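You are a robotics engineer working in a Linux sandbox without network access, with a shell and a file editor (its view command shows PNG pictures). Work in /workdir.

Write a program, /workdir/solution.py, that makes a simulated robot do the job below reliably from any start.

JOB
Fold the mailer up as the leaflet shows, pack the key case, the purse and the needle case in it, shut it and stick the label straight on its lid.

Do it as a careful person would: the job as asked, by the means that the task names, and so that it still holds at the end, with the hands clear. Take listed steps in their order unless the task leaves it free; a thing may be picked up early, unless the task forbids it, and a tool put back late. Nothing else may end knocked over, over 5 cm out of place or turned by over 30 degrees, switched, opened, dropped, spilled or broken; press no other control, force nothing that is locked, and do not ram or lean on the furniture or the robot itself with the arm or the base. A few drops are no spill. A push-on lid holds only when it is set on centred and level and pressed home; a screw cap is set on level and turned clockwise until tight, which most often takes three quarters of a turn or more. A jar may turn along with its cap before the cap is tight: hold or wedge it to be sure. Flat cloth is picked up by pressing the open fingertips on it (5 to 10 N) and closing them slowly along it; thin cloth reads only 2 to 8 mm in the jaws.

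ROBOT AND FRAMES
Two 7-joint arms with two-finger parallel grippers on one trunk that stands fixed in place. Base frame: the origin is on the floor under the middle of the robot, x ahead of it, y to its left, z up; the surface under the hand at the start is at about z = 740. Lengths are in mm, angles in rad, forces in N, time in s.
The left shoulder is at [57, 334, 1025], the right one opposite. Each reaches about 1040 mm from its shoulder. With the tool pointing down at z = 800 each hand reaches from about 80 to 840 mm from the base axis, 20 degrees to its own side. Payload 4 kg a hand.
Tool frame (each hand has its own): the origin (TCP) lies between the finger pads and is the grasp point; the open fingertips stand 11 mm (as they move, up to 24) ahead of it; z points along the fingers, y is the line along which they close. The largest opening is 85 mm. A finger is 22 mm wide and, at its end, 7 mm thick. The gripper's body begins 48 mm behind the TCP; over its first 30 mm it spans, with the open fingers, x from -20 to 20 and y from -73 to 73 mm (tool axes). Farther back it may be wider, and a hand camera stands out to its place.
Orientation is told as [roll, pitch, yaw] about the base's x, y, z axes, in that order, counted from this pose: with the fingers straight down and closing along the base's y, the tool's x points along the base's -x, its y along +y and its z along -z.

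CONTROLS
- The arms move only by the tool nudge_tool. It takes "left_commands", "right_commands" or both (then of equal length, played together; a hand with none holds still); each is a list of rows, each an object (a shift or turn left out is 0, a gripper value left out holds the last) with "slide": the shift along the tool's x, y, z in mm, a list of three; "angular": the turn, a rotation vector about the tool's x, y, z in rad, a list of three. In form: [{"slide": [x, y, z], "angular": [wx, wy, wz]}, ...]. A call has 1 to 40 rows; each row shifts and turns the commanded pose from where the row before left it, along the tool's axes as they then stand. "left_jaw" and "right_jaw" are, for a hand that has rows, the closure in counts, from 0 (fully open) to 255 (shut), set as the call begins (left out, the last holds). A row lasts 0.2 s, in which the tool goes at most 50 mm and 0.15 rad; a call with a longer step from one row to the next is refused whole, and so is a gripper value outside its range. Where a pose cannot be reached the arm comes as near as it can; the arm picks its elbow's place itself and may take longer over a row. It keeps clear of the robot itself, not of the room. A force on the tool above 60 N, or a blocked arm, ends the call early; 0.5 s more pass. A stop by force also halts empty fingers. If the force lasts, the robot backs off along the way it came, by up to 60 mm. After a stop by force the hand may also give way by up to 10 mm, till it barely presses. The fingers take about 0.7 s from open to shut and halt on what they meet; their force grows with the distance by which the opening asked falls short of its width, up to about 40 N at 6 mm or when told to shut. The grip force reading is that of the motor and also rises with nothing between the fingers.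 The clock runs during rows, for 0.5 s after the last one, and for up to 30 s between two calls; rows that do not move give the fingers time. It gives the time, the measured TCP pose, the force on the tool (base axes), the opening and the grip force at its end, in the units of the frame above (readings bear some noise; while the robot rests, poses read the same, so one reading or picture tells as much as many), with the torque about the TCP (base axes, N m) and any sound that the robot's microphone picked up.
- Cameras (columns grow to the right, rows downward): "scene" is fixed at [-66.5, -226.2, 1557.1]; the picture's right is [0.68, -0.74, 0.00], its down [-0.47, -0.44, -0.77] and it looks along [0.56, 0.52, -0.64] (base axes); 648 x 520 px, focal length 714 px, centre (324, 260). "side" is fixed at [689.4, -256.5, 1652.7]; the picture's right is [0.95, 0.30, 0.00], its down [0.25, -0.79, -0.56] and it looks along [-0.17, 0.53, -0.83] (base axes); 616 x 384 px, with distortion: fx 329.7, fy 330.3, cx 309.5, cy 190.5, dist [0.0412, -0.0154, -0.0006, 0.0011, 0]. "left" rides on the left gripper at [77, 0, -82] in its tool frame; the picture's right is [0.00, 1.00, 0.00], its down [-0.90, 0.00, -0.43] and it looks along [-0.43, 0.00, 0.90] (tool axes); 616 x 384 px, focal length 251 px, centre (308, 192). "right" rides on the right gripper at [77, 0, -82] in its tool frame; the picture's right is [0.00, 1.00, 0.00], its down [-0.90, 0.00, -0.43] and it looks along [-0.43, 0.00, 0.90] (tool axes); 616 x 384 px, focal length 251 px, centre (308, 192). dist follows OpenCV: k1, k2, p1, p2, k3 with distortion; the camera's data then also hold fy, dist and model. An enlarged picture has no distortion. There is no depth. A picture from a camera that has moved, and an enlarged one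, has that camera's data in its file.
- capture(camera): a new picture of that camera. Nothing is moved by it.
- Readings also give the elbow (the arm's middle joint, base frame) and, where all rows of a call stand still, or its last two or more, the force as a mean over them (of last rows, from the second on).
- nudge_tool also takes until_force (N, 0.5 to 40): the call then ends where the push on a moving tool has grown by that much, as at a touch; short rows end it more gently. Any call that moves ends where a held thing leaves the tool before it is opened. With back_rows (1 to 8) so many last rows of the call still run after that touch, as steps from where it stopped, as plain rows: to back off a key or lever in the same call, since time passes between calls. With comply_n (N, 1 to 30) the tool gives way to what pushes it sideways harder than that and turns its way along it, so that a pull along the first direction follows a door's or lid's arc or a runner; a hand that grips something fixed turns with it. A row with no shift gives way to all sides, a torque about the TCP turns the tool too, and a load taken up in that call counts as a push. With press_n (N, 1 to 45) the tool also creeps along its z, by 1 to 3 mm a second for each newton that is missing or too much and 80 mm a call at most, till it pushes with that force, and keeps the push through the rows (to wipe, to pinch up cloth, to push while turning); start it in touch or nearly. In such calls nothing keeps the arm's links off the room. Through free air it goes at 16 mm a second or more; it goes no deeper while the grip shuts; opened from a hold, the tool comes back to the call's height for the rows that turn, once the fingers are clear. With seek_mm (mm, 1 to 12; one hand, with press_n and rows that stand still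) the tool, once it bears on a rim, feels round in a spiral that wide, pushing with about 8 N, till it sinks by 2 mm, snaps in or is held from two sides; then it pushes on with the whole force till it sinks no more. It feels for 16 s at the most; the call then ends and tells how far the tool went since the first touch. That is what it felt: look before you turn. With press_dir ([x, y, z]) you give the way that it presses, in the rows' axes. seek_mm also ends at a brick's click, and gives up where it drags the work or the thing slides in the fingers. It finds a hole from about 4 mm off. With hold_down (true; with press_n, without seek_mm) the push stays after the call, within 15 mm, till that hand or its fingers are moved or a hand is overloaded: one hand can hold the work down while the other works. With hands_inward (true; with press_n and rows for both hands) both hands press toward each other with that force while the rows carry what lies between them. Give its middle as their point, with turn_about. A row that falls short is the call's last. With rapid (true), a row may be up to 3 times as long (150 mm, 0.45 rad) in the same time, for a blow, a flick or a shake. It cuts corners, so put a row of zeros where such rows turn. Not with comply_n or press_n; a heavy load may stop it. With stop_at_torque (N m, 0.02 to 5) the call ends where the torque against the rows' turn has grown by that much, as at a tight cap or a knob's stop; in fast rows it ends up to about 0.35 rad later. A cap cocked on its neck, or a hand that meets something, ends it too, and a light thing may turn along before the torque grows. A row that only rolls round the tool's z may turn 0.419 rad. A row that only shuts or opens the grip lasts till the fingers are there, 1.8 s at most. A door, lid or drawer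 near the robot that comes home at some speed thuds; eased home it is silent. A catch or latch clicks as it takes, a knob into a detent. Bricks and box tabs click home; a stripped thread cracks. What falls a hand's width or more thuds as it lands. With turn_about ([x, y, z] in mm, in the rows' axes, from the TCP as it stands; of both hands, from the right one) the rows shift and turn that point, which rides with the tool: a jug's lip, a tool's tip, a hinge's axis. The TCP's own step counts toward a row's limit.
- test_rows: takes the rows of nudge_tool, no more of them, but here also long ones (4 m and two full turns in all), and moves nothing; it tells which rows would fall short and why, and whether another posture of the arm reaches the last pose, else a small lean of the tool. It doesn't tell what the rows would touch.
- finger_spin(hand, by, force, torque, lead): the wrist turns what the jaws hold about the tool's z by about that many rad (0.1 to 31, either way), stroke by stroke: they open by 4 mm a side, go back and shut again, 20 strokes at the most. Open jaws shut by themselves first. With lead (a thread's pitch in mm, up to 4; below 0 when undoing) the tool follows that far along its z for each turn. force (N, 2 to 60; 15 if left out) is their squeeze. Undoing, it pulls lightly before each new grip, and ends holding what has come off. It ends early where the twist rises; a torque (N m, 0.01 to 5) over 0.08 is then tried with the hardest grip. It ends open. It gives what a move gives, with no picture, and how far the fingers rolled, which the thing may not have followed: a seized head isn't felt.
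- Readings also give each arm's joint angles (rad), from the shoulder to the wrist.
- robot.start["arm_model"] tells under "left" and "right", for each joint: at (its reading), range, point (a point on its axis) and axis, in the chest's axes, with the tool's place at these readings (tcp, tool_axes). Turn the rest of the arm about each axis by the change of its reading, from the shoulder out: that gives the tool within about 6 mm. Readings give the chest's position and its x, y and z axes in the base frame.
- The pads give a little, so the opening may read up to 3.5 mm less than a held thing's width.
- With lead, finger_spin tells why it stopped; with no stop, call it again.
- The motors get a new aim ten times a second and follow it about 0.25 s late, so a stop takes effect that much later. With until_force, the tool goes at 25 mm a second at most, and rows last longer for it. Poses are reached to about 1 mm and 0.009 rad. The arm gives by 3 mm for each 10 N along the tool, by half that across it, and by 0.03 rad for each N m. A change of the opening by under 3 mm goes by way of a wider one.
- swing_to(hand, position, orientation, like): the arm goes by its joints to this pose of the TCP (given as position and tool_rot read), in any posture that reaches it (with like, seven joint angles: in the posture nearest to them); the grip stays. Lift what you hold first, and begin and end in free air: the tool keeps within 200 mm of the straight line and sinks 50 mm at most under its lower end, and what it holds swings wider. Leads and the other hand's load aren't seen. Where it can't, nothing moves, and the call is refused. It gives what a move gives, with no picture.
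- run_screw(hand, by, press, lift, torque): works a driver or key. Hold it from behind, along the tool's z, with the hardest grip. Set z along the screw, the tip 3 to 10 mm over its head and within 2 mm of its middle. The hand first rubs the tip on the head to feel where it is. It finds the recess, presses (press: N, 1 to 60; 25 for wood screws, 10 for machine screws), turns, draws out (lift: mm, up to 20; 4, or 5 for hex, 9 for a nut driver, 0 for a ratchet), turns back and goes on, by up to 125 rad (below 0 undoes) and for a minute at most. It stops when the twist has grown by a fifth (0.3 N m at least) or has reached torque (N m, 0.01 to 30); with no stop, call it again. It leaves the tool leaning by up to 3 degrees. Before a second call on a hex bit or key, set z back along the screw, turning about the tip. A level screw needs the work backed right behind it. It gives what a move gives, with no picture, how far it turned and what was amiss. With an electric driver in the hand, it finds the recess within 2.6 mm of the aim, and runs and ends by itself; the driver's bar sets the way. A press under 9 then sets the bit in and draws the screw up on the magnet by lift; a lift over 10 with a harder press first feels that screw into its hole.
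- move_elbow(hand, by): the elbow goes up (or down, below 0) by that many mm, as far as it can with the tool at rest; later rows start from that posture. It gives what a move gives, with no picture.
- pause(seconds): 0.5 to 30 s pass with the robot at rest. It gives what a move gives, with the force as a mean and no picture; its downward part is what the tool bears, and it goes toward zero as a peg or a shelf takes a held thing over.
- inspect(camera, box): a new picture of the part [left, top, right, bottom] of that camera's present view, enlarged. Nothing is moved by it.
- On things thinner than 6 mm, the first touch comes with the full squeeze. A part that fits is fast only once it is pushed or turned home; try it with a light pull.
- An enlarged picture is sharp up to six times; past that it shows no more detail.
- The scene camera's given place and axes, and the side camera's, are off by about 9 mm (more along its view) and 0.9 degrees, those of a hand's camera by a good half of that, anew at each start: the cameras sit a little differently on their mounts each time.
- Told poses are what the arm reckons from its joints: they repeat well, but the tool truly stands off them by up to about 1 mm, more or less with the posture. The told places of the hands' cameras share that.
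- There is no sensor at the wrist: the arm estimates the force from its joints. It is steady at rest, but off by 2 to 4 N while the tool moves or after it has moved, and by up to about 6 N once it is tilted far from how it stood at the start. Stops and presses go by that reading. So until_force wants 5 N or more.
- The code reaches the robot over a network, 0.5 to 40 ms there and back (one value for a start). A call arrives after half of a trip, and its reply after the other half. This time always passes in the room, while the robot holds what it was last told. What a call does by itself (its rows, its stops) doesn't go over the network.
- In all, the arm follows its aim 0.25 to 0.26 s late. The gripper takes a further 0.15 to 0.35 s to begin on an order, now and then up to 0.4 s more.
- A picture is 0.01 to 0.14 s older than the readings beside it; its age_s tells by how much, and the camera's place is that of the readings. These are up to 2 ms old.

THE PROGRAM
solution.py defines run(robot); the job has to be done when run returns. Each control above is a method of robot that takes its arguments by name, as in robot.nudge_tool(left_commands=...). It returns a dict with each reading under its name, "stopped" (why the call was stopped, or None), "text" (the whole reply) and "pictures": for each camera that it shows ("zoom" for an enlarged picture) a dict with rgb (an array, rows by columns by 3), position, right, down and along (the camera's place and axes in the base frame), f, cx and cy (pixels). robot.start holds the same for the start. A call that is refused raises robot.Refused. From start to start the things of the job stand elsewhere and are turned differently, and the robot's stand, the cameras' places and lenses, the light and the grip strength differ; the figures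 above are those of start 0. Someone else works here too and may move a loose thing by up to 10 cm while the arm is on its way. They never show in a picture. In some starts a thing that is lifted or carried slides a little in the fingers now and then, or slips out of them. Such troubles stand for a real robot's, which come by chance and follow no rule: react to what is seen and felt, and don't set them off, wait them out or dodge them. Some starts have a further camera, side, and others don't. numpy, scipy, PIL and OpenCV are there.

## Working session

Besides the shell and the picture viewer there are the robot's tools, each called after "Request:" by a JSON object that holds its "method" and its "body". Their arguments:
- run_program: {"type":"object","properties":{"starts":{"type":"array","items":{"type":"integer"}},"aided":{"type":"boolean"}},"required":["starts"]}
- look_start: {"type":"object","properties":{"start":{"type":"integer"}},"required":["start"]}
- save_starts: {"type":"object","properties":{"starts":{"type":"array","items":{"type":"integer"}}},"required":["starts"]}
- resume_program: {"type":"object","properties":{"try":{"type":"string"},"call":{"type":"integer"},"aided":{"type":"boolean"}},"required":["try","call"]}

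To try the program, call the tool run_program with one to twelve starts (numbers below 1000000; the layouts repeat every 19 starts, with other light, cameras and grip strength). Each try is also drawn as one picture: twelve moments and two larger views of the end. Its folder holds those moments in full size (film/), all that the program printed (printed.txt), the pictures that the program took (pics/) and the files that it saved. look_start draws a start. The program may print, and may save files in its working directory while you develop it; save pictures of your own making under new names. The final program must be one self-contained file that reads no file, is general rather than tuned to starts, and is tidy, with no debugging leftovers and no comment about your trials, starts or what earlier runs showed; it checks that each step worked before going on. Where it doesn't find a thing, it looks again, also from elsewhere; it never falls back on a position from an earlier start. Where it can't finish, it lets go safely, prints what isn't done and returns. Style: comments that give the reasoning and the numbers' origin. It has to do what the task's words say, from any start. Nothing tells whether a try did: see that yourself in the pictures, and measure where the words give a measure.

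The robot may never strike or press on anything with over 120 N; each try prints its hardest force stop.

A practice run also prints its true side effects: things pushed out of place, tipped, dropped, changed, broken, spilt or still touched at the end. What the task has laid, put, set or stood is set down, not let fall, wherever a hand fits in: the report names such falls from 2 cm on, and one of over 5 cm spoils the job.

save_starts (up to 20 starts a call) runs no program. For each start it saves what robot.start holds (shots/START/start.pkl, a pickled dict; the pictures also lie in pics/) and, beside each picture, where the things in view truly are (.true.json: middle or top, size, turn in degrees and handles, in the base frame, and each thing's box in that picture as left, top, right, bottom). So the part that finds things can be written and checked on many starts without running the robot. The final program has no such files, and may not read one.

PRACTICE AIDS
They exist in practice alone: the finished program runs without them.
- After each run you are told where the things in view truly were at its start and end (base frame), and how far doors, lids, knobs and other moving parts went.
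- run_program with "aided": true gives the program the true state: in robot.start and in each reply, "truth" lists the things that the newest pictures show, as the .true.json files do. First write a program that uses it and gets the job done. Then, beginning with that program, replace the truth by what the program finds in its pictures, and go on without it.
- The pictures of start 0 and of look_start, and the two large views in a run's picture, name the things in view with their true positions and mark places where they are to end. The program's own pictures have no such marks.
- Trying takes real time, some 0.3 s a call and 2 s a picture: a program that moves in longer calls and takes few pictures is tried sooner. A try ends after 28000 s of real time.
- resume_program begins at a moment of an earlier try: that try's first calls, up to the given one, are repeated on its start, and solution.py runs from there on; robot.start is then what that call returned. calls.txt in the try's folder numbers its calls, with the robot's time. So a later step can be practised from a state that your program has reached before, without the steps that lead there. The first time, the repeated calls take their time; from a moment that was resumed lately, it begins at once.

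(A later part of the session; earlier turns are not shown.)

```bash
cd /workdir && cp -r src tmp/src_070 && sed -n 1,380p src/f_job.py
```

```text
# ---------------------------------------------------------------------------- the job

HOLD_IN = {'left': (-42, -5, 3, -15, 0, 180), 'right': (42, -5, 3, 15, 0, 0)}
CAMERA_FRONT = {'left': 258.0, 'right': 270.0}
FLAP_VIEW = (-170, -20, 160, -30, 0, 180)
SURVEY = [{'left': (400, 600, 1110, 0, 0, 180), 'right': (400, 30, 1110, 0, 0, 180)},
          {'left': (560, 520, 1110, -25, 0, 0), 'right': (560, -20, 1110, -25, 0, 0)}]
SURVEY_MORE = [{'left': (540, 560, 1090, 0, 0, 90), 'right': (480, -60, 1090, 0, 0, 90)},
               {'left': (450, 660, 1090, 0, 0, 0), 'right': (480, -100, 1090, 0, 0, -80)}]


class Job:
    def __init__(self, robot):
        self.arms = Arms(robot)
        self.cameras = {hand: Camera() for hand in HANDS}
        self.mailer = self.label = self.room = self.packing = self.shutting = None
        self.items = {}
        self.holder = None      # the hand that pins the mailer down, its opening and its force
        self.carried = None     # the item in the left hand

    # ------------------------------------------------------------ moving and looking

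    def go(self, hand, path, opening=None, **options):
        self.both({hand: path}, jaws=None if opening is None else {hand: opening}, **options)

    def both(self, paths, **options):
        arms, hand = self.arms, self.holder and self.holder[0]
        was = hand and arms.pose(hand)
        stopped = arms.move({hand: [self.mailer.out(p) for p in path] for hand, path in paths.items()}, **options)
        ahead = arms.ahead
        if stopped and f'({hand} hand)' in stopped:
            # An overload ends the holding hand's push: it takes hold again and the other one goes on.
            self.pin(*self.holder)
            stopped = arms.move(ahead, **options)
        elif stopped and 'short by' in stopped:
            for free in set(HANDS) - {hand}:
                arms.lift_elbow(free)
            stopped = arms.move(ahead, **options)
        if stopped:
            raise Failed('a move was stopped: ' + stopped[:90])
        if hand:      # if the holding hand gives way, the mailer goes with it
            self.mailer.centre[:2] += (arms.pose(hand) - was)[:2]

    def where(self, hand):
        return self.mailer.into(self.arms.pose(hand))

    def view(self, hand):
        self.arms.lift_elbow(hand)
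        self.arms.wait(0.5)      # a picture is older than the camera's told place, so the arm has to rest
        picture = self.arms.note(self.arms.robot.capture(camera=hand))['pictures'][hand]
        return View(picture, self.cameras[hand], self.arms.width(hand))

    def views(self, hand):
        return [self.view(one) for one in (HANDS if hand == 'both' else [hand])]

    def look(self, hand, place=2.0, **creases):
        fit_shifted(self.mailer, self.views(hand), {'place': place, **creases})

    def measure(self, hand, name, low, high, place=0.5, **creases):
        return fit_crease(self.mailer, self.views(hand), name, low, high, {'place': place, **creases})

    def pin(self, hand, opening, newtons):
        self.arms.aim[hand] = self.arms.pose(hand)
        self.arms.press(hand, newtons, hold_down=True, jaws={hand: opening})
        self.holder = hand, opening, newtons

    def hold(self, hand, pose, opening=0, newtons=32, over=130):
        self.go(hand, [raised(vec(*pose), over), raised(vec(*pose), 5)], opening)
        self.pin(hand, opening, newtons)

    def let_go(self, way_out=None):
        """The holding hand leans away from the other one, so it leaves along its own axis."""
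        hand, self.holder = self.holder[0], None
        self.arms.aim[hand] = self.arms.pose(hand)
        clear = raised(self.where(hand), 25)
        way_out = way_out or [clear, raised(backed(clear, 50), max(0, 135 - backed(clear, 50)[2]))]
        self.go(hand, way_out[:1], speed=60, wait=1)
        self.go(hand, way_out[1:])

    def park(self, hand, spin=None):
        """Takes a hand out to its own side, where it is free to turn."""
        here = self.mailer.into(self.arms.aim[hand])
        place = vec(SIDE[hand] * 240, -10, 170, SIDE[hand] * 10, 0, here[5])
        self.go(hand, [raised(here, max(0, 130 - here[2])), place], speed=240)
        self.arms.unflip(hand)
        self.go(hand, [np.r_[place[:5], here[5] if spin is None else spin]], speed=240)
        self.arms.lift_elbow(hand)

    # ------------------------------------------------------------ finding things and making room

    def survey(self):
        """Finds everything from above, and from the blank's outline how the cameras sit on the hands."""
        views = []
        for attempt in attempts('not everything was found on the table'):
            if attempt != 1:
                views = []
            for poses in SURVEY_MORE if attempt == 1 else SURVEY:
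                self.arms.go({hand: [vec(*pose)] for hand, pose in poses.items()}, speed=240, jaws=dict(left=0, right=0))
                views += [self.view(hand) for hand in HANDS]
            self.mailer = find_blank(views)
            if self.mailer is None:
                continue
            fit_mailer(self.mailer, views, {'place': 20}, list(self.cameras.values()))
            self.items = {name: find_item(name, views) for name in ITEMS}
            self.label = find_label(views)
            if self.label and all(self.items.values()):
                break
        self.room = Room(*obstacles(views, self.mailer, self.items, self.label), self.label)

    def make_room(self):
        """Drags the blank to where both arms reach all of it, and first moves items that lie in the way."""
        m = self.mailer
        goal, self.packing, self.shutting = self.room.places(self.items)
        for attempt in attempts('the blank could not be brought to a clear place', 12):
            self.find_blank_again()
            off = np.linalg.norm(m.centre - goal.centre), abs(wrap(m.yaw - goal.yaw))
            arrived = off[0] < 5 + attempt / 2 and off[1] < 2.5 + attempt / 6
            path = [] if arrived else self.room.drag_path(m, goal, self.items)
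            swept = self.room.swept([(place, FLAT) for place in [m] * (not arrived) + path]
                                    + [(goal, LOW), (self.packing, LEFT_WALL)])
            in_the_way = [name for name, item in self.items.items() if gap(swept, item, filling(item_outline(name))) < 10]
            if in_the_way:
                self.move_item(in_the_way[0], swept)
            elif arrived:
                return self.calibrate()
            else:
                self.drag(path)

    def calibrate(self):
        """Close views from two sides tell a camera's shift from its tilt, which views from high above can't."""
        views = []
        for spin in (0, 180):
            self.both({hand: [(SIDE[hand] * 125, 0, 95, 0, 0, spin)] for hand in HANDS}, jaws=dict(left=85, right=85))
            views += self.views('both')
        fit_mailer(self.mailer, views, {'place': 5}, list(self.cameras.values()))

    def find_blank_again(self):
        m = self.mailer
        for lean, back in ((-25, 0), (0, 60)):
            self.arms.go({'left': [vec(min(m.centre[0] + 90 + back, 620), m.centre[1], TABLE + 270, lean, 0, 0)],
                          'right': [vec(450, -60, TABLE + 270, 0, 0, 0)]}, speed=240, jaws={'left': 0})
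            found = find_blank([self.view('left')])
            if found:
                m.centre, m.yaw = found.centre, found.yaw
                return
        raise Failed('the blank was lost from sight')

    def drag(self, path):
        """Steers the blank with a fingertip in each of two inside corners, as far as one pair of them serves."""
        m, arms = self.mailer, self.arms
        costs = np.array([self.room.cage_costs(place) for place in [m] + path])
        costs = np.maximum(costs[:-1], costs[1:])
        served = np.cumprod(costs <= costs.min(1, keepdims=True) + 1, axis=0).sum(0)
        cage, path = CAGES[served.argmax()], path[:served.max()]
        spin = -90 * round((m.yaw + path[-1].yaw) / 180)      # the cameras point about forward

        # Play and the arms' give swallow the last 3 mm, measured at the fingers.
        before, last = ([m] + path)[-2:]
        more = 3 / max(3, np.linalg.norm(last.centre - before.centre) + 3 * abs(last.yaw - before.yaw))
        beyond = Place(*(last.centre + more * (last.centre - before.centre))[:2], last.yaw + more * (last.yaw - before.yaw))

        def on(places, play, z):
            return {hand: [place.out(in_corner(cage[hand], spin, play, z)) for place in places] for hand in HANDS}
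        arms.go(on([m], 10, 100), speed=240, jaws=dict(left=0, right=0))
        arms.go(on([m], 10, 12))
        # The tips rest on the table with about 3 N; held clear of it they would ride up on the 3 mm board.
        arms.go(on([m], 10, -1.5), speed=30, loaded=True)
        arms.go(on([m] + path + [beyond], 1.2, -1.5), speed=70, loaded=True)
        arms.go(on(path[-1:], 8, 2), speed=40, loaded=True)
        arms.go(on(path[-1:], 8, 100))
        m.centre, m.yaw = path[-1].centre.copy(), path[-1].yaw

    # ------------------------------------------------------------ items

    def search(self, name):
        """Looks for an item from high above, from one place after another."""
        x, y = self.items[name].centre[:2]
        for x, y in ((np.clip(x, 450, 640), np.clip(y, 300, 640)), (480, 620), (640, 560), (520, 330)):
            here = self.arms.aim['left']
            self.arms.go({'left': [raised(here, max(0, TABLE + 130 - here[2])), vec(x, y, TABLE + 300, -25, 0, 0)]},
                         jaws={'left': 85})
            found = find_item(name, [self.view('left')], GRID[GRID[:, 0, 1] > 0])
            if found:
                self.items[name] = found
                return
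        raise Failed(f'the {name} was not found')

    def pick(self, name, leans):
        """Takes an item with the hand at the first of the leans that is in reach; gives that lean, or None."""
        arms, width = self.arms, ITEMS[name][1]
        for _ in attempts(f'the {name} could not be picked up', 7):
            was = self.items[name]
            rise = 60 if np.hypot(*(arms.aim['left'][:2] - was.centre[:2])) < 120 else 110
            lean, grip = next(((lean, grip) for lean in leans for grip in grips(was, lean)
                               if arms.reaches('left', [raised(grip, rise), grip])), (None, None))
            if lean is None:
                return None
            # The last look is from just above it, in case it has been moved meanwhile.
            arms.go({'left': [raised(grip, rise), raised(grip, 60)]}, jaws={'left': 85})
            item = find_item(name, [self.view('left')], grid_round(was.centre, 130, 1.5))
            if item is None:
                self.search(name)
                continue
            self.items[name] = item
            if np.hypot(*(item.centre - was.centre)[:2]) > 15 or abs(wrap(item.yaw - was.yaw, 180)) > 15:
                continue
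            grip = astride(item.centre, grip[5] + wrap(item.yaw - grip[5], 180), lean)
            arms.go({'left': [raised(grip, 25)]}, jaws={'left': width + 20}, wait=1)
            if not arms.move({'left': [grip]}, speed=25, until_force=10):
                arms.go({'left': [grip]}, jaws={'left': width - 8}, wait=4)
                self.carried = name
                arms.go({'left': [raised(grip, 30)]}, speed=80)
                if self.still_holding():
                    return lean
            arms.go({'left': [raised(arms.aim['left'], 40)]}, speed=80, jaws={'left': width + 20})

    def still_holding(self):
        # The pads give by up to 3.5 mm; with nothing between them the jaws go on to 8 mm under the width.
        if self.carried and abs(self.arms.width('left') - ITEMS[self.carried][1]) > 5:
            self.carried = None
        return self.carried is not None

    def set_down(self, pose):
        """Lowers the item until it bears on something, at most to `pose`, and opens."""
        arms, width = self.arms, ITEMS[self.carried][1]
        arms.move({'left': [pose]}, speed=20, until_force=6)
        arms.go({'left': [arms.pose('left')]}, jaws={'left': width + 14}, wait=3)
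        self.carried = None

    def move_item(self, name, swept):
        """Lays an item down clear of the sweeps, turned as it will lie in the box."""
        arms, spot = self.arms, self.room.spot_for(name, self.items, swept)
        for _ in attempts(f'the {name} could not be moved out of the way'):
            lean = self.pick(name, (25, 0, -25))
            if lean is None:
                raise Failed(f'the {name} is out of reach')
            here, there = arms.aim['left'], astride(spot.centre, 90, lean)
            # It turns upright: a leaning hand would circle round the forearm's line and flip the wrist.
            arms.go({'left': [raised(astride(pose, pose[5], 0), 50) for pose in (here, there)] + [raised(there, 40)]}, speed=150)
            if self.still_holding():
                break
            self.search(name)
        arms.go({'left': [raised(there, 10)]}, speed=80)
        self.set_down(raised(there, -4))
        arms.go({'left': [raised(there, 60), raised(astride(there, 90, 0), 130)]})
        arms.unflip('left')
        self.items[name] = spot

    def pack(self, name, level):
        """Lays an item in the middle of the box, on what is there; the open hand fits nowhere else."""
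        m, hold = self.mailer, leaning(0, 25)      # away from the upright lid
        over, inside = np.r_[0, -6, 120, hold], grid_round(m.centre, 90, 1.5)
        for _ in attempts(f'the {name} could not be packed', 5):
            if self.pick(name, (25,)) is None:
                self.move_item(name, self.room.swept([(m, LEFT_WALL)]))
                continue
            self.go('left', [raised(self.where('left'), 20), np.r_[-230, -20, 60, hold], np.r_[-170, -10, 120, hold]])
            if self.still_holding():
                self.go('left', [over], speed=150)
                # It is the item, not the hand, that has to come down in the middle, should it have slid.
                held = find_item(name, self.views('left'), inside, over[2] - 2)
                slid = np.clip(m.local(held.centre)[1] - over[1], -15, 15) if held else 0
                if self.still_holding():
                    way_in = [np.r_[0, 2 - slid, 72, hold], np.r_[0, 6 - slid, level + 22, hold]]
                    self.go('left', way_in, speed=120)
                    self.set_down(m.out(np.r_[0, 6 - slid, 2, hold]))
                    self.go('left', [way_in[0], over], speed=150)
                self.go('left', [np.r_[0, -10, 130, hold]], 85, wait=2)
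                views = self.views('left')
                fit_shifted(m, views, {'place': 2, 'back': 2})
                self.go('left', [np.r_[-190, -10, 140, hold]])
                colour, _ = mosaic(views, lambda colours: is_item(name, colours), level + ITEMS[name][2], inside)
                if colour.sum() * 1.5 ** 2 > 0.3 * np.prod(ITEMS[name][:2]):
                    return
            self.search(name)

    def pack_all(self):
        self.park('left')
        self.go('left', [np.r_[-60, -20, 190, leaning(0, 20)]], 85)
        self.look('left', back=3, lid=2)
        self.go('left', [np.r_[-190, -10, 140, leaning(0, 25)]])
        level = 5.0
        for name, (_, _, height) in ITEMS.items():
            self.pack(name, level)
            level += height

    # ------------------------------------------------------------ folding

    def prise(self, hand, name, edge, inward, radius, hold, height=38):
        """Lifts a flat panel by friction: the fingers' side presses on its cut edge and rises round its crease."""
        m, arms = self.mailer, self.arms
        edge, inward = vec(*edge, 0), vec(*inward, 0)

        def at(z, bite):
            back = radius - np.sqrt(radius ** 2 - z ** 2)
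            return touching(edge + (back + bite) * inward + vec(0, 0, z - 1), inward, hold, True)
        for attempt in attempts(f'the {name} panel would not lift', 4):
            self.go(hand, [raised(at(0, -7), 15), raised(at(0, -7), 4), at(0, -7)], speed=60, wait=2, loaded=True)
            idle = arms.force(hand)
            bite = 7.0 + attempt      # the arm gives about 1 mm to the newton sideways
            self.go(hand, [at(0, bite)], speed=30, wait=2, loaded=True)
            for rise in (np.arange(1, 13), np.arange(14, height + 1, 2)):
                push = (idle - arms.force(hand)) @ m.way(inward)
                bite += np.clip((13 - push) * 0.6, -1, 4)
                self.go(hand, [at(z, bite) for z in rise], speed=30, loaded=True)
            self.go(hand, [at(height, -5), raised(at(0, -12), height + 15)], speed=60)
            if self.measure(hand, name, 0, 40, place=1.5) > 6:
                return

    def front_wall(self):
        hold, u = (0, 0, 90), -25

        def push(a):
            if a > 90:
                return touching(*on_panel({'front': a}, 'front', u, -61.4 - 57), hold)
            edge, _ = on_panel({'front': a}, 'front', u, -130.3)
            return touching(vec(u, edge[1] + 3, max(2, edge[2] - 20 + a / 12)), (0, 1, 0), hold)
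        self.go('left', [(u - 60, -120, 200, *hold)], 0)
        self.hold('right', (0, 28, 7, 40, 0, 90))
        self.go('left', [(u, -130, 130, *hold)])
        self.look('left', place=4)
        self.prise('left', 'front', (u, -130.5), (0, 1), 69, hold)
        for attempt in attempts('the front wall would not stay up'):
            # A crease held for 8 s springs back to 0.65 of its fold beyond 12 degrees: 146 leaves 87.
            start, top = min(self.mailer.angles['front'], 60), 146 + 4 * attempt
            self.go('left', [push(start) - vec(0, 14, 0, 0, 0, 0)])
            self.go('left', [push(a) for a in np.r_[np.arange(start, top - 3, 6), top]], speed=50, loaded=True)
            self.arms.wait(8)
            self.go('left', [push(a) for a in (120, 100, 85, 70, 60)], speed=100)
            self.go('left', [raised(self.where('left'), 100)])
            self.mailer.angles.update({'left front ear': -13, 'right front ear': -13})
            if self.measure('left', 'front', 20, 110, **{'left front ear': 6, 'right front ear': 6}) > 78:
                break
            self.go('left', [(u, -150, 100, *hold)])
        self.let_go()

    def raise_lid(self):
        """Pulls the back wall up by the flap: a push on the lid would bend the lid's crease instead."""
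        m, arms = self.mailer, self.arms

        def hooked(fold, lead):
            v = 249.6 + 62 * cosd(fold) + 1.5 * sind(fold) - lead - 42.5
            return vec(0, v, max(6, 62 * sind(fold) - 14) - 11, 0, 0, 180)

        def pull(a):
            return vec(0, 61.4 + 189 * cosd(a), 38 + 189 * sind(a), 0, -max(0, a - 90) / 2, 180)
        self.go('right', [(130, 60, 135, 25, -28, 90)])
        self.go('left', [(-40, -60, 130, 0, 0, 90), (-30, 200, 110, 0, 0, 90), (0, 290, 100, 0, -5, 90)], 0)
        self.hold('right', (0, 155, 7, 25, -28, 90), over=30)
        self.look('left', place=4)
        self.go('left', [(0, 325, 30, 0, -5, 90)])
        self.prise('left', 'flap', (0, 311.5), (0, -1), 62, (0, -5, 90))
        for _ in attempts('the flap was not caught'):
            self.go('left', [(0, 290, 70, 0, 0, 90), (0, 275, 70, 0, 0, 180)], 85)
            arms.lift_elbow('left')
            fold = np.clip(m.angles['flap'], 12, 60)
            self.go('left', [raised(hooked(fold, -8), 30), hooked(fold, -8), hooked(fold, 4)], speed=50, loaded=True)
            self.go('left', [hooked(f, 4) for f in np.arange(fold, 66, 5)], speed=25, loaded=True)
            self.go('left', [(0, 250, 38, 0, 0, 180)], 0, speed=45, wait=4, loaded=True)
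            if arms.width('left') > 1.2:      # the board reads 2.7 mm
                break
            self.go('left', [(0, 275, 90, 0, 0, 180), (0, 290, 90, 0, -5, 90)])
            if self.measure('left', 'flap', 0, 70, place=2) < 10:
                self.go('left', [(0, 325, 30, 0, -5, 90)], 0)
                self.prise('left', 'flap', (0, 311.5), (0, -1), 62, (0, -5, 90))
        self.let_go()
        self.park('right', 270)
        self.hold('right', (50, -20, 7, 45, -12, 270))
        self.go('left', [pull(a) for a in (*range(0, 101, 10), 108, 116)], speed=80, loaded=True)
        arms.wait(6)
        self.go('left', [pull(a) for a in (108, 100, 90, 80, 72)], speed=120, loaded=True)
        self.go('left', [pull(72)], 85, wait=3)
        self.go('left', [raised(pull(72), 40), (30, 255, 245, 0, -12, 90)])
        self.let_go()
        m.angles.update(lid=2, flap=10)
        if self.measure('left', 'back', 0, 90, place=2, lid=3, flap=5) < 40:
            raise Failed('the back wall did not come up')
```

```bash
cd /workdir && sed -n 380,730p src/f_job.py
```

```text
    def back_wall(self):
        self.raise_lid()
        u = 30

        def push(a):
            return touching(*on_panel({'back': a}, 'back', u, 61.4 + 55), (0, np.interp(a, (80, 135), (28, 6)), 90))
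        self.park('right', 180)
        self.hold('right', (205, 10, -8, 25, 0, 180), 85)
        for attempt in attempts('the back wall would not stay up'):
            self.go('left', [(u, 275, 230, 0, -8, 90), (u, 275, 160, 0, -3, 90), (u, 275, 40, 0, 0, 90),
                             (u, 230, 35, 0, 12, 90), (u, 200, 35, 0, 20, 90)], 0)
            self.go('left', [(u, 170, 40, 0, 26, 90), (u, 140, 45, 0, 30, 90), push(75)], speed=80)
            self.go('left', [push(a) for a in (85, 95, 105, 115, 125, 133, 140, 147, 153 + 3 * attempt)], speed=50, loaded=True)
            self.arms.wait(8)
            self.go('left', [push(a) for a in (130, 115, 100, 85, 75)] + [(u, 160, 60, 0, 5, 90)], speed=100)
            self.go('left', [(u, 180, 230, 0, 0, 90)])
            if self.measure('left', 'back', 40, 110, place=2, lid=3, flap=5) > 75:
                break
        self.let_go()
        self.go('left', [(-220, 180, 240, 0, 0, 90)])

    def ear(self, side, end):
        m, s, e, name = self.mailer, SIDE[side], END[end], f'{side} {end} ear'

        def push(fold):
            part = np.clip((fold - 30) / 70, 0, 1) if end == 'back' else 0
            hold = (s * (48 - 15 * part), -10 - 10 * part if end == 'back' else 0, CAMERA_FRONT[side])
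            return above(touching(*on_panel({end: m.angles[end], name: fold}, name, s * (95 + 44), e * (61.4 + 17)), hold), 9)
        for attempt in attempts(f'the {name} would not stay in'):
            start, top = min(m.angles[name], 50), 150 + 3 * attempt
            first = push(start) + vec(0, e * 20, 0, 0, 0, 0)
            away = first + vec(s * 45, 0, 45, 0, 0, 0)
            self.go(side, [raised(away, 100), away, first], 0)
            self.go(side, [push(fold) for fold in np.r_[np.arange(start, top, 12), top]], speed=60, loaded=True)
            self.arms.wait(7)
            self.go(side, [push(fold) for fold in (125, 105, 85, 65)] + [push(65) + vec(s * 70, 0, 50, 0, 0, 0)], speed=100)
            # The camera sees the ear face on: enough to tell in from out, but not the degrees.
            if self.measure(side, name, -14, 120, place=1, **{end: 4}) > 45:
                break
        m.angles[name] = 87.0

    def ears(self):
        for side in HANDS:
            if self.holder:
                self.let_go()
            self.park(side, CAMERA_FRONT[side])
            self.park(OTHER[side], HOLD_IN[OTHER[side]][5])
            self.hold(OTHER[side], HOLD_IN[OTHER[side]])
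            for end in ('back', 'front'):
                self.ear(side, end)
        for end in END:
            self.true_wall(end)

    def true_wall(self, end):
        """Sets a wall upright, within the 8 degrees that its crease holds by friction; else its ears bar the side walls."""
        e = END[end]

        def push(a):
            return touching(*on_panel({end: a}, end, 76, e * (61.4 + 48)), (52, 22 if e > 0 else -6, CAMERA_FRONT['right']))
        away = push(62) + vec(70, 0, 30, 0, 0, 0)
        self.go('right', [away, push(62)])
        self.go('right', [push(80), push(89)], speed=40, loaded=True, wait=1)
        self.go('right', [push(62), away], speed=150)
        self.mailer.angles[end] = 87.0

    def side_wall(self, side):
        m, s = self.mailer, SIDE[side]
        outer, top, inner = (f'{side} {name}' for name in ('outer', 'top', 'inner'))
        self.park(side, 90)
        self.go(side, [(s * 230, 0, 100, 0, 0, 90)], 0)
        self.look(side, place=3)
        for _ in attempts(f'the {side} wall would not come up'):
            self.go(side, [(s * 255, 0, 60, 0, 0, 90)], 0)
            self.prise(side, inner, (s * 242, 0), (-s, 0), 72, (0, 0, 90), 50)
            enter = hook_path(s, [(150, 1.8), (134, 2.2)])
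            self.go(side, [raised(enter[0], 30), enter[0]], 70, speed=100)
            self.go(side, [enter[1]] + hook_path(s, [(130, 10), (128, 20), (126, 35)]), speed=50, loaded=True)
            self.go(side, hook_path(s, [(112, 45), (100, 58), (100, 70), (100, 80), (100, 89)]), speed=60, loaded=True, wait=10)
            self.go(side, hook_path(s, [(100, 75), (100, 60), (105, 40), (165, 33), (200, 20)]), speed=120)
            m.angles[inner] = 25.0
            if self.measure(side, outer, 0, 80, **{inner: 10}) > 20:
                break
        self.roll(side)
        self.lock(side)
        m.angles.update({outer: 90.0, top: 93.0, inner: 87.0, f'{side} front ear': 90.0, f'{side} back ear': 90.0})

    def roll(self, side):
        """Raises the strip again and curls the inner wall over the ears, between the fingers."""
        s = SIDE[side]

        def under(radius, angle, lean=50):
            return finger_at(round_side_crease(s, radius, angle), 55, leaning(s * lean, 0), (-s, 0, 0))
        self.go(side, [under(155, min(self.mailer.angles[f'{side} outer'] - 6, 27), 45), under(110, 33)], 55)
        self.go(side, [under(105, a) for a in (45, 60, 75, 88)], speed=70, loaded=True)
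        self.go(side, [roll_pose(s, curl, 55) for curl in (*range(45, 116, 10), 123, 130)], speed=40, spin_rate=25, loaded=True)
        for curl, opening in ((141, 42), (153, 30), (168, 18), (180, 12)):
            self.go(side, [roll_pose(s, curl, opening)], opening, speed=12, spin_rate=10, loaded=True, wait=1)

    def lock(self, side):
        """The palm presses the fold down while the fingers, lightly shut on the wall, steer its tabs into their slots."""
        arms, seat = self.arms, np.r_[SIDE[side] * 94, 5, 20, leaning(0, 30)]
        arms.heard.clear()
        for _ in attempts(f'the {side} wall did not lock', 4):
            self.go(side, [seat], 12, speed=30, spin_rate=15, loaded=True)
            arms.press(side, 6)
            self.go(side, [self.where(side)], 6.5, wait=4, loaded=True)      # about 12 N on the 9.8 mm wall
            arms.press(side, 45, wait=8)
            arms.press(side, 45, wait=4, jaws={side: 19})
            if any('click' in sound for sound in arms.heard):
                break
            self.go(side, [raised(self.where(side), 30)], 14, speed=40)
        self.go(side, [raised(self.where(side), 14)], 24, speed=40)
        self.go(side, [raised(seat, 100)], speed=120)

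    def slide(self):
        """The right hand takes the half-made box by its locked wall to where the left one has room to lean back."""
        m, grip = self.mailer, np.r_[95, 5, 45, leaning(0, 30)]
        self.go('right', [raised(grip, 75), grip], 24, speed=120)
        self.go('right', [grip], 6.5, wait=3)
        m.centre, m.yaw = self.packing.centre.copy(), self.packing.yaw
        self.go('right', [grip], speed=80)
        self.go('right', [grip], 24, wait=3)
        self.go('right', [raised(grip, 75)], speed=120)

    def side_walls(self):
        self.side_wall('right')
        self.let_go()
        self.park('left', 90)
        self.slide()
        self.park('right', HOLD_IN['right'][5])
        self.go('left', [(-200, 0, 170, -10, 0, 90)], 0)
        self.look('left', place=6)
        self.hold('right', HOLD_IN['right'])
        self.side_wall('left')
        self.let_go()
        self.park('right')

    # ------------------------------------------------------------ shutting

    def wings(self):
        """Both hands turn the wings in and lower the lid by them till the side walls keep them there."""
        m, arms = self.mailer, self.arms
        for _ in attempts('a wing was not caught'):
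            back = m.angles['back']
            tilt = back + m.angles['lid'] - 90
            grip = {hand: wing_pose(hand, back, tilt, m.angles[f'{hand} wing']) for hand in HANDS}
            beside = {hand: pose + vec(SIDE[hand] * 60, 0, 10, 0, 0, 0) for hand, pose in grip.items()}
            for hand in HANDS:
                self.park(hand, grip[hand][5])
            self.both({hand: [beside[hand], grip[hand]] for hand in HANDS}, jaws=dict(left=60, right=60))
            self.both({hand: [grip[hand]] for hand in HANDS}, jaws=dict(left=0, right=0), wait=4)
            if min(map(arms.width, HANDS)) > 1.2:
                break
            self.both({hand: [grip[hand]] for hand in HANDS}, jaws=dict(left=85, right=85), wait=3)
            self.both({hand: [beside[hand]] for hand in HANDS})
            self.park('right')
            self.park('left', FLAP_VIEW[5])
            self.go('left', [FLAP_VIEW], 85)
            self.look('left', place=4, back=3, lid=6, **{'left wing': 15, 'right wing': 15})
        self.both({hand: [wing_pose(hand, back, tilt, fold) for fold in range(12, 97, 12)] for hand in HANDS}, loaded=True)
        slide = m.local(self.shutting.centre)
        self.both({hand: [wing_pose(hand, back, part * 50, 96) + np.r_[part * slide, 0, 0, 0]
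                          for part in np.linspace(0.1, 1, 10)] for hand in HANDS}, loaded=True, speed=60, spin_rate=20)
        m.centre += m.way(slide)
        arms.wait(6)
        at = {hand: m.into(arms.aim[hand]) for hand in HANDS}
        self.both({hand: [p] for hand, p in at.items()}, jaws=dict(left=24, right=24), wait=3)
        self.both({hand: [backed(p, 21)] for hand, p in at.items()}, speed=100)
        self.both({hand: [backed(p, 21) + vec(SIDE[hand] * out, 0, up, 0, 0, 0) for out, up in ((110, 0), (170, 110))]
                   for hand, p in at.items()}, speed=150)
        self.park('left', FLAP_VIEW[5])
        self.park('right', 90)
        m.angles.update({'lid': 34.0, 'flap': 9.5, 'left wing': 87.0, 'right wing': 87.0})
        self.go('left', [FLAP_VIEW], 85)
        self.measure('left', 'lid', 10, 60, place=8, back=2)

    def crease_flap(self):
        """A push on the straight flap would only shut the lid, so a finger on the right wall stops the wing.

        That finger comes from the front, under the flap's sweep, and pins the box with its tip's lower edge.
        """
        m = self.mailer
        stop = vec(89, -33, 82, 0, -68, 90)      # the wing meets it with the lid tilted by 38 degrees
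        before = raised(backed(stop, 60), 15)

        def push(fold, tilt=38):
            """Near the stop, so that the box isn't turned. As the flap passes level, the tip's other edge takes over."""
            reach = np.interp(tilt + fold, (60, 85, 95, 125), (46, 51, 33, 43))
            return touching(*on_panel(lid_angles(m.angles['back'], tilt, flap=fold), 'flap', 30, 249.6 + reach), (-15, 0, 90))
        self.go('right', [(170, -120, 150, 5, -40, 90), before], 0)
        self.look('both', place=4, lid=3, flap=4)
        self.go('right', [raised(stop, 5)], speed=60)
        self.pin('right', 0, 30)
        for _ in attempts('the flap would not fold'):
            start = min(m.angles['flap'], 30)
            self.go('left', [(-160, -10, 270, -15, 0, 90), raised(push(start, 25), 45), raised(push(start, 25), 5)], 0)
            self.go('left', [push(start, 33)] + [push(fold) for fold in np.linspace(start, 120, 12)], speed=50, loaded=True)
            self.arms.wait(8)
            self.go('left', [push(fold) for fold in (100, 85, 70, 55)] + [push(45, 28)], speed=70)
            self.go('left', [raised(push(45, 28), 45), (-160, -10, 240, -15, 0, 90), FLAP_VIEW], 85)
            m.angles['flap'] = 65.0
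            if self.measure('both', 'flap', -20, 90, place=3, lid=5) > 48:
                break
            self.look('both', place=4, lid=3, flap=4)
        self.let_go([raised(stop, 8), before, (170, -120, 150, 5, -40, 90)])

    def shut(self):
        m, arms = self.mailer, self.arms
        self.crease_flap()
        self.park('right', 0)
        self.go('right', [(135, 0, 125, 25, 0, 0)], 70)
        self.look('both', place=4, lid=3, flap=4)
        # Both fingertips bear on the wall's outer edge, 5 mm clear of the wing.
        self.hold('right', (103.5, 0, 65, 25, 0, 0), 70, newtons=20, over=40)
        self.look('left', back=1, lid=3)
        back = m.angles['back']
        legs = [(22, 60), (32, 60), (42, 62), (47, 70), (49, 80), (49, 90), (49, 100), (49, 108), (49, 115),
                (55, 115), (60, 114), (65, 112), (70, 108)]
        self.go('left', [(-160, -20, 240, -10, 0, 180), (-15, -20, 240, 0, 0, 180), raised(tuck_pose(back, *legs[0]), 40)], SPAN)
        self.go('left', [tuck_pose(back, *leg) for leg in legs], speed=35, loaded=True)
        self.go('left', [lid_pose(back, *leg) for leg in ((75, 70, 6), (82, 78, 3), (88, 80, 0))], speed=25, loaded=True)
        arms.press('left', 10, wait=20)
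        self.go('left', [raised(self.where('left'), 70), (-100, -20, 170, -10, 0, 180), FLAP_VIEW], 85)
        m.angles.update(lid=90.0, front=86.0, back=90.0, flap=88.0)
        if self.measure('left', 'lid', 30, 100, place=3) < 84:
            raise Failed('the lid did not stay shut')
        self.let_go()
        self.park('right')

    # ------------------------------------------------------------ the label

    def find_label_again(self):
        """The left hand looks down on the feeder from beside it, where it can stay while the right one peels."""
        for attempt in attempts('the label was not found', 4):
            was = self.label
            self.arms.go({'left': [vec(min(was.centre[0], 700) - 20, was.centre[1] + 110, TABLE + 210 + 40 * attempt, -12, 12, 90)]},
                         jaws={'left': 85})
            view = self.view('left')
            self.label = find_label([view], grid_round(was.centre, 220, 2.0)) or was
            if fit_label(self.label, [view]) > 0.6 and np.hypot(*(self.label.centre - was.centre)[:2]) < 30:
                return

    def peel(self):
        """Takes the label off its feeder; gives the angle between the hand and the label's side."""
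        arms = self.arms
        for _ in attempts('the label would not come off'):
            self.find_label_again()
            askew = self.room.label_heading(self.label, self.mailer)
            at = lambda roll, v=0, z=0: self.label.out(label_pose(roll, askew) + vec(0, v, z, 0, 0, 0))
            ready = raised(backed(at(PITCH), 70), 60)
            arms.go({'right': [np.r_[arms.aim['right'][:5], ready[5]]]})
            arms.go({'right': [raised(ready, 50), ready]}, jaws={'right': 28})
            was = self.label.centre.copy()
            if fit_label(self.label, [self.view('left')], loose=3) < 0.5 or np.hypot(*(self.label.centre - was)[:2]) > 8:
                continue
            arms.go({'right': [backed(at(PITCH), 35)]})
            arms.go({'right': [at(PITCH)]}, speed=40, wait=2)
            arms.go({'right': [at(PITCH)]}, jaws={'right': 0}, wait=5, loaded=True)
            # Bent up by 60 degrees, a corner peels at 5 N, well under the 15 N that shift the feeder.
            arms.go({'right': [at(roll) for roll in np.linspace(PITCH, 60, 5)]}, speed=20, spin_rate=25, loaded=True)
            arms.go({'right': [at(60, -5, 9)]}, speed=8, loaded=True)
            arms.go({'right': [at(55, -30, 70)]}, speed=60)
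            if fit_label(Place(*self.label.centre[:2], self.label.yaw, self.label.centre[2]), [self.view('left')], loose=1) < 0.5:
                return askew

    def held_label(self, expected):
        """Where the label hangs in the hand; it may have turned about the pinch."""
        view, pinch, fits = self.view('left'), vec(-32, -36, 0), []
        for angle in (0, -10, 10, -20, 20):
            place = Place(*expected.point(pinch - turn_z(angle) @ pinch)[:2], expected.yaw + angle, expected.centre[2])
            fits.append((fit_label(place, [view], slack=3, droop=24), place))
        share, place = max(fits, key=lambda fit: fit[0])
        if share < 0.5:
            raise Failed('the label is not in the hand')
        return place

    def stick(self, askew):
        m, arms = self.mailer, self.arms
        self.go('left', [(-120, 60, 230, 0, 0, 90)], 85)
        self.look('left')
        # The leaflet has the label a little right of the middle, clear of the print on the lid.
        spot = aim = Place(*m.point((20, 0, 0))[:2], m.yaw, TABLE + 72)

        def lay(roll, slope, up=0):
            return aim.out(label_pose(roll, askew) + vec(0, 61 * (1 - cosd(slope)), 61 * sind(slope) + up, 0, 0, 0))

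        def tap(u, v, up):
            return spot.out((u, v, up, 0, 0, 90))
        arms.go({'right': [lay(15, 28, 70), lay(0, 28, 15)]}, speed=150)
        self.go('left', [(15, 50, 185, 0, 0, 90)])
        x, y, z = spot.point((0, 5, 32))      # the middle of a label that droops from the hand as it should
        expected = Place(x, y, spot.yaw, z)
        held = self.held_label(expected)
        aim = Place(*expected.point(held.local(spot.centre))[:2], 2 * spot.yaw - held.yaw, spot.centre[2])
        arms.go({'right': [lay(0, 28, 15)]}, speed=50)
        arms.go({'right': [lay(*leg) for leg in ((0, 28), (0, 22), (8, 16), (16, 10), (24, 5), (30, 0))]},
                speed=15, spin_rate=15, loaded=True, wait=1)
        arms.go({'left': [tap(0, 28, 90), tap(0, 28, 4)]}, jaws={'left': 0})
        arms.press('left', 8, hold_down=True)
        arms.go({'right': [lay(36, 0, 2)]}, jaws={'right': 6}, wait=3, loaded=True)
        arms.go({'right': [backed(lay(36, 0, 2), 25)]}, speed=25)
        arms.go({'right': [backed(lay(36, 0, 2), 120) + vec(0, -150, 60, 0, 0, 0)]})
        arms.go({'left': [tap(0, 28, 20)]})
        for u, v in ((0, 0), (-31, 31), (31, 31), (31, 0), (-31, 0), (0, -31), (-31, -31), (31, -31)):
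            arms.go({'left': [tap(u, v, 12), tap(u, v, 1)]}, speed=100)
            arms.press('left', 10, wait=5)
            arms.go({'left': [tap(u, v, 12)]}, speed=100)
        self.go('left', [(-10, -50, 200, 0, -15, 90)], 85)
        view = self.view('left')
        fit_mailer(m, [view], {'place': 2})
        spot.centre[2] = TABLE + 71
        if fit_label(spot, [view], slack=1) < 0.6 or abs(wrap(spot.yaw - m.yaw)) > 5:
            raise Failed('the label does not lie straight on the lid')

    def label_lid(self):
        self.stick(self.peel())

    # ------------------------------------------------------------ the whole

    def steps(self):
        return [('find the things', self.survey), ('make room', self.make_room),
                ('fold the front wall', self.front_wall), ('fold the back wall', self.back_wall),
                ('fold the ears', self.ears), ('fold and lock the side walls', self.side_walls),
                ('pack the three things', self.pack_all), ('turn the wings in', self.wings),
                ('shut the lid', self.shut), ('stick the label on', self.label_lid)]

    def withdraw(self):
        """Sets down what is carried, opens both hands and lifts them clear."""
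        arms = self.arms
        if self.carried:
            self.set_down(np.r_[arms.aim['left'][:2], TABLE, arms.aim['left'][3:]])
        for hand in HANDS:
            here = arms.aim[hand] = arms.pose(hand)
            arms.move({hand: [here]}, jaws={hand: max(arms.width(hand), 24)}, wait=3)
            arms.move({hand: [backed(here, 40), raised(backed(here, 40), max(0, TABLE + 200 - here[2]))]}, speed=80)


def run(robot):
    job = Job(robot)
    steps = job.steps()
    for number, (_, step) in enumerate(steps):
        try:
            step()
        except (Failed, robot.Refused) as reason:
            print(f'Stopped: {reason}. Not done: ' + '; '.join(name for name, _ in steps[number:]) + '.')
            job.withdraw()
            return
    print('The mailer is folded, packed, shut and labelled.')
```

```bash
cd /workdir && cat src/d_poses.py src/e_plan.py
```

```text
# ---------------------------------------------------------------------------- poses, in the mailer's frame

def on_panel(angles, name, u, v, face=-1):
    """A point of a panel's outer face (or its middle, with face 0), and the way into the box from it."""
    axes, shift = panel_frames(angles)[name]
    return axes @ vec(u, v, face * CARD / 2) + shift, axes[:, 2]


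def above(pose, z):
    """The pose, raised if need be so that no corner of the fingertips is below z."""
    return raised(pose, max(0.0, z - pose[2] - (TIP_CORNERS @ axes_of(pose).T)[:, 2].min()))


def backed(pose, distance):
    return pose - np.r_[distance * axes_of(pose)[:, 2], 0, 0, 0]


def leaning(sideways, forward, spin=90):
    axes = turn([0, np.radians(sideways), 0]) @ turn([np.radians(forward), 0, 0]) @ axes_of(vec(0, 0, 0, 0, 0, spin))
    return pose_from(np.zeros(3), axes, spin)[3:]


def finger_at(point, opening, hold, toward):
    """The pose that has one open finger's tip at `point`: the one on the side `toward`."""
    axes = axes_of(np.r_[0, 0, 0, hold])
    side = np.sign(axes[:, 1] @ toward)
    return np.r_[point - axes @ vec(0, side * opening / 2, -shortening(opening)), hold]


# Inside corners of the blank: before and behind each side wall, and beside the flap.
# A fingertip in each of two opposite ones holds it as in a cage, without squeezing it.
CAGES = [{hand: (s * 152.5, -63.5), OTHER[hand]: (-s * u, v)}
         for u, v in ((152.5, 63.5), (82.5, 249.6)) for s in (1, -1) for hand in HANDS]


def in_corner(corner, spin, play, z):
    half = np.abs(turn_z(spin)[:2, :2]) @ TIP_CORNERS[3, :2]
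    return np.r_[corner + np.sign(corner) * (half + play), z, 0, 0, spin]


def round_side_crease(s, radius, angle):
    return vec(s * (98.2 + radius * cosd(angle)), 0, CARD / 2 + radius * sind(angle))


def hook_path(s, steps):
    """The lower finger of a hand that leans out 45 degrees, as a hook under a side strip."""
    return [finger_at(round_side_crease(s, *step), 70, leaning(s * 45, 0), (s, 0, 0)) for step in steps]


def roll_pose(s, curl, opening):
    """The inner finger bears on the inner wall, curled so far past upright; the outer one backs the outer wall."""
    lean = np.interp(curl, (45, 90, 120, 155), (50, 30, 15, 0))
    crease = vec(98.2 - 6.8 * sind(curl / 2), 70.6 + 6.8 * cosd(curl / 2)) + 1.5 * vec(cosd(curl), sind(curl))
    u = 100.2 - opening * cosd(lean)
    z = crease[1] + (crease[0] - u) * cosd(curl) / sind(curl) if curl < 160 else 0
    return finger_at(vec(s * u, 0, max(z, 33)), opening, leaning(s * lean, np.interp(lean, (30, 50), (20, 8))), (-s, 0, 0))


def lid_angles(back, tilt, **more):
    """The creases with the lid tilted so far from upright toward the front."""
    return {'back': back, 'lid': 90 - back + tilt, **more}


def wing_pose(side, back, tilt, fold):
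    """Pinching a wing over its upper edge, 42 mm from its crease, with the camera inward."""
    s, name = SIDE[side], side + ' wing'
    axes, shift = panel_frames(lid_angles(back, tilt, **{name: fold}))[name]
    x, z = axes @ vec(-s, 0, 0), axes @ vec(0, -1, 0)
    tip = axes @ vec(s * (87 + 42), 130.2 + 84, 0) + shift
    return pose_from(tip - TIP * z, np.stack([x, np.cross(z, x), z], 1), 90)


SPAN = 62      # the opening with which one finger bears on the flap and the other on the lid


def tuck_pose(back, tilt, fold):
    reach = np.interp(tilt + fold, (125, 162, 178), (48, 43, 31))
    point, _ = on_panel(lid_angles(back, tilt, flap=fold), 'flap', -15, 249.6 + reach)
    rise = (reach + CARD / 2 * np.tan(np.radians(fold / 2))) * sind(fold)
    lean = max(0.0, np.degrees(np.arcsin(rise / SPAN)) + tilt - 90)
    point = point + vec(0, np.interp(tilt + fold, (80, 100), (6.5, 0)), 0)
    return finger_at(point, SPAN, (0, -lean, 180), (0, -1, 0))


def lid_pose(back, tilt, reach, lean):
    """The rear finger on the lid, so far from its crease."""
    return finger_at(on_panel(lid_angles(back, tilt), 'lid', -15, 130.2 + reach)[0], SPAN, (0, -lean, 180), (0, 1, 0))


PITCH = 20.0      # the hand comes down to the label at this angle, to pass over what stands before the feeder


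def label_pose(roll, askew):
    """In the label's frame: its left front corner pinched, and bent up by `roll` a third of the way in."""
    axes = turn_z(askew) @ turn([np.radians(-2), 0, 0]) @ np.array([[-1., 0, 0], [0, 0, 1], [0, 1, 0]]).T
    return swung(pose_from(vec(-32, -33, 0.8) - TIP * axes[:, 2], axes, 180), vec(0, -15.3, 0.5), (-roll, 0, 0))


def astride(point, spin, lean):
    """The pose for taking an item, with the hand leaning along it, away from the camera's side."""
    return vec(*point[:2], TABLE + 2, -lean * cosd(spin), -lean * sind(spin), spin)


def grips(item, lean):
    """The two ways round for the left hand to take an item, the easier first."""
    x, y, _ = SHOULDER['left'] - item.centre
    base = np.degrees(np.arctan2(y, x)) % 360
    # The last joint can't turn the camera past the arm's own base; the wrist is most at ease half stretched.
    spins = base - 180 + wrap(item.yaw + vec(0, 180) - base + 180)
    return sorted((astride(item.centre, spin, lean) for spin in spins),
                  key=lambda pose: (abs(stretch('left', pose) - 487) + 100 * strain('left', pose, raised(pose, 100))
                                    + 8 * max(0, abs(pose[5] - base + 180) - 140)))


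# ---------------------------------------------------------------------------- planning

def filling(*outlines):
    """Points 8 mm apart that fill the outlines."""
    cells = stamp(outlines, 0, 480, 8)
    v, u = (np.array(np.nonzero(cells)) - len(cells) // 2) * 8.0
    return np.c_[u, v, 0 * u]


# What the hands sweep round the mailer while they fold it, worked out from the poses below and the
# gripper's shape: LOW is under 30 mm (the items' height), MID under 85 (the feeder's), HIGH under 130.
FLAT = filling(*BLANK, rectangle(-215, 215, -90, 90))      # with the fingers that steer it
LOW = filling(*BLANK, rectangle(-255, 255, -120, 118), rectangle(0, 328, -24, 24), rectangle(-22, 22, 0, 352))
MID = filling(rectangle(-320, 298, -200, 120), [(130, 120), (275, 120), (235, 192), (130, 192)],
              rectangle(0, 382, -24, 24), rectangle(-70, 82, 0, 358))
HIGH = filling(rectangle(-360, 402, -60, 100), rectangle(0, 322, -210, 212), rectangle(-22, 22, 0, 422))
# The same for the left wall, and for the folded box with a finger on its right wall.
LEFT_WALL = filling(rectangle(-328, 0, -24, 24), rectangle(-255, 0, -70, 70), rectangle(-170, 105, -130, 110))
BOX = filling(rectangle(-105, 115, -68, 68))


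CAGE_TIPS = np.array([[in_corner(cage[hand], 0, 2, 0)[:3] for hand in HANDS] for cage in CAGES])
# The left hand's poses that come nearest to its reach: at the front wall, the flap and the back wall.
FAR_AND_NEAR = [(-25, -143, 0, 0, 0, 90), (0, 337, 53, 0, -5, 90), (30, 176, 40, 0, 26, 90)]


def distances(cells):
    """For each cell of the map, the mm to the nearest of the given ones; below 0 inside them."""
    cells = np.uint8(cells)
    return CELL * (cv2.distanceTransform(1 - cells, cv2.DIST_L2, 5) - cv2.distanceTransform(cells, cv2.DIST_L2, 5))


def gap(field, place, points):
    """The least value of a map under points given in a place's frame."""
    cells = np.int32((place.point(points)[:, :2] - GRID[0, 0]) / CELL + 0.5)
    return field[np.clip(cells[:, 1], 0, len(field) - 1), np.clip(cells[:, 0], 0, field.shape[1] - 1)].min()


def crowding(field, place, points, margin=15):
    """A cost that is 0 with the margin kept, and 1 with 8 mm of it lost."""
    return excess(margin, gap(field, place, points), 8)


def item_fields(items):
    return {name: distances(covered(item, [item_outline(name)])) for name, item in items.items()}


class Room:
    """Chooses places and paths on the table that keep clear of what has to stay where it is."""

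    def __init__(self, blocked, edge, label):
        self.edge, self.blocked = edge, blocked
        self.feeder = distances(covered(label, [FEEDER, LABEL]))
        self.others = distances(blocked)
        self.solid = np.minimum(self.feeder, self.others)

    def places(self, items):
        """Where to fold the mailer, where to pack it and where to shut it.

        The ranges are those in which the arms reach every pose. The heights of the other things
        are not known, so the higher a hand passes over one, the less that counts.
        """
        fields = item_fields(items).values()
        nearest = np.clip(self.edge + 55, 435, 470)      # the bottom has to lie on the table

        def cost(place):
            x, y, _ = place.centre
            return (((x - 455) / 18) ** 2 + ((y - 275) / 45) ** 2 + ((place.yaw + 92) / 8) ** 2
                    + strain('left', *map(place.out, FAR_AND_NEAR))
                    + 2 * crowding(self.solid, place, LOW) + crowding(self.feeder, place, MID, 8)
                    + 0.1 * crowding(self.others, place, MID, 8) + 0.04 * crowding(self.others, place, HIGH, 8)
                    + 0.7 * sum(gap(field, place, LOW) < 20 for field in fields))
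        folding = min((Place(x, y, yaw) for x in np.arange(nearest, max(466, nearest + 1), 6)
                       for y in range(225, 351, 6) for yaw in range(-106, -89, 4)), key=cost)
        wing = wing_pose('right', 84, -6, 96)
        packing = min((Place(x, y, yaw) for x in range(480, 521, 5) for y in range(200, 291, 5) for yaw in (-102, -98, -94, -90)),
                      key=lambda place: (np.sum((place.centre[:2] - (510, 235)) ** 2) / 30 ** 2 + ((place.yaw + 93) / 8) ** 2
                                         + strain('right', place.out(wing)) + crowding(self.solid, place, LEFT_WALL)
                                         + crowding(self.others, place, HIGH[HIGH[:, 0] < 0])))
        # To lower the lid the hands lean toward the robot, which the elbows allow only 600 mm out.
        shutting = min((Place(600, y, packing.yaw) for y in range(200, 321, 5)),
                       key=lambda place: ((place.centre[1] - 235) / 40) ** 2 + crowding(self.solid, place, BOX, 25))
        return folding, packing, shutting

    def cage_costs(self, place):
        """For each cage, how badly it suits there: the fingers have to be on the table and within reach,
        and the hands more beside than behind each other, or the arms would meet."""
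        tips = place.point(CAGE_TIPS)
        between = tips[:, 0] - tips[:, 1]
        stretches = np.linalg.norm(tips + vec(0, 0, WRIST + 50) - [SHOULDER[hand] for hand in HANDS], axis=-1)
        return ((stretch_cost(stretches) + excess(self.edge + 15, tips[..., 0], 8)).sum(1)
                + excess(0.6, between[:, 1] / np.linalg.norm(between, axis=1), 0.05))

    def drag_path(self, start, goal, items):
        """Places for the blank from start to goal: the cheapest chain of steps to either side of the straight way."""
        fields = item_fields(items).values()
        angle = wrap(goal.yaw - start.yaw)
        count = 2 + int(max(abs(angle) / 5, np.linalg.norm(goal.centre - start.centre) / 20))
        asides = np.array([(x, y) for x in range(-96, 97, 16) for y in range(-96, 97, 16)])
        swerve = np.sum((asides[:, None] - asides) ** 2, -1) / 30 ** 2

        def cost(place):
            return (crowding(self.solid, place, FLAT[::3], 20) + excess(max(self.edge + 55, 340), place.centre[0], 8)
                    + 0.2 * sum(gap(field, place, FLAT[::3]) < 20 for field in fields))
        middle = len(asides) // 2
        totals, paths = np.where(asides.any(1), np.inf, 0), [[]] * len(asides)
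        before = self.cage_costs(start)[None]
        for part in np.arange(1, count + 1) / count:
            centre = start.centre + part * (goal.centre - start.centre)
            places = [Place(*centre[:2] + aside, start.yaw + part * angle) for aside in asides]
            cages = np.array([self.cage_costs(place) for place in places])      # one has to serve for a whole step
            onward = totals + swerve + np.maximum(cages[:, None], before).min(-1)
            paths = [paths[k] + [place] for k, place in zip(onward.argmin(1), places)]
            totals, before = onward.min(1) + [cost(place) for place in places], cages
        return paths[middle]

    def swept(self, sweeps):
        """The map of distances from sweeps, (place, points) each."""
        swept = np.zeros(self.blocked.shape, bool)
        for place, points in sweeps:
            cells = np.int32((place.point(points)[:, :2] - GRID[0, 0]) / CELL + 0.5)
            swept[tuple(np.clip(cells[:, ::-1], 0, np.array(swept.shape) - 1).T)] = True
        return distances(swept)

    def spot_for(self, name, items, swept):
        """A near place for an item that is clear of the sweeps and from which it is easy to take."""
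        body = filling(item_outline(name))
        others = np.min([field for other, field in item_fields(items).items() if other != name], 0)
        # Beside it the open fingers need 25 mm, and the hand above them 70 from anything tall.
        return min((Place(x, y, 90) for x in np.arange(max(self.edge + 60, 380), 720, 15) for y in range(500, 780, 15)),
                   key=lambda spot: (np.sum((spot.centre - items[name].centre) ** 2) / 150 ** 2
                                     + crowding(swept, spot, body, 35) + crowding(others, spot, body, 40)
                                     + crowding(self.solid, spot, body, 70)
                                     + strain('left', *(raised(astride(spot.centre, 90, lean), 60) for lean in (0, 25)))))

    def label_heading(self, label, mailer):
        """The angle to the label's side from which the right hand has the most room to take it."""
        box = distances(covered(mailer, [rectangle(-100, 100, -65, 65)]))
        fingers, arm = filling(rectangle(-25, 25, -150, 0)), filling(rectangle(-45, 45, -280, -150))

        def cost(askew):
            hand = Place(*label.point((-32, -33, 0))[:2], label.yaw + askew)
            # It comes most easily 15 degrees from the right, and at the lid its wrist must stay within reach.
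            wrist = np.hypot(*(Place(*mailer.point((-12, -33, 0))[:2], mailer.yaw + askew).point((0, -290, 0))[:2]
                                 - SHOULDER['right'][:2]))
            return (((hand.yaw + 75) / 40) ** 2 + ((askew + mailer.yaw + 75) / 25) ** 2 + max(0, wrist - 675)
                    + crowding(np.minimum(box, self.others), hand, fingers) + 0.1 * crowding(self.others, hand, arm))
        return min(range(-20, 41, 5), key=cost)
```

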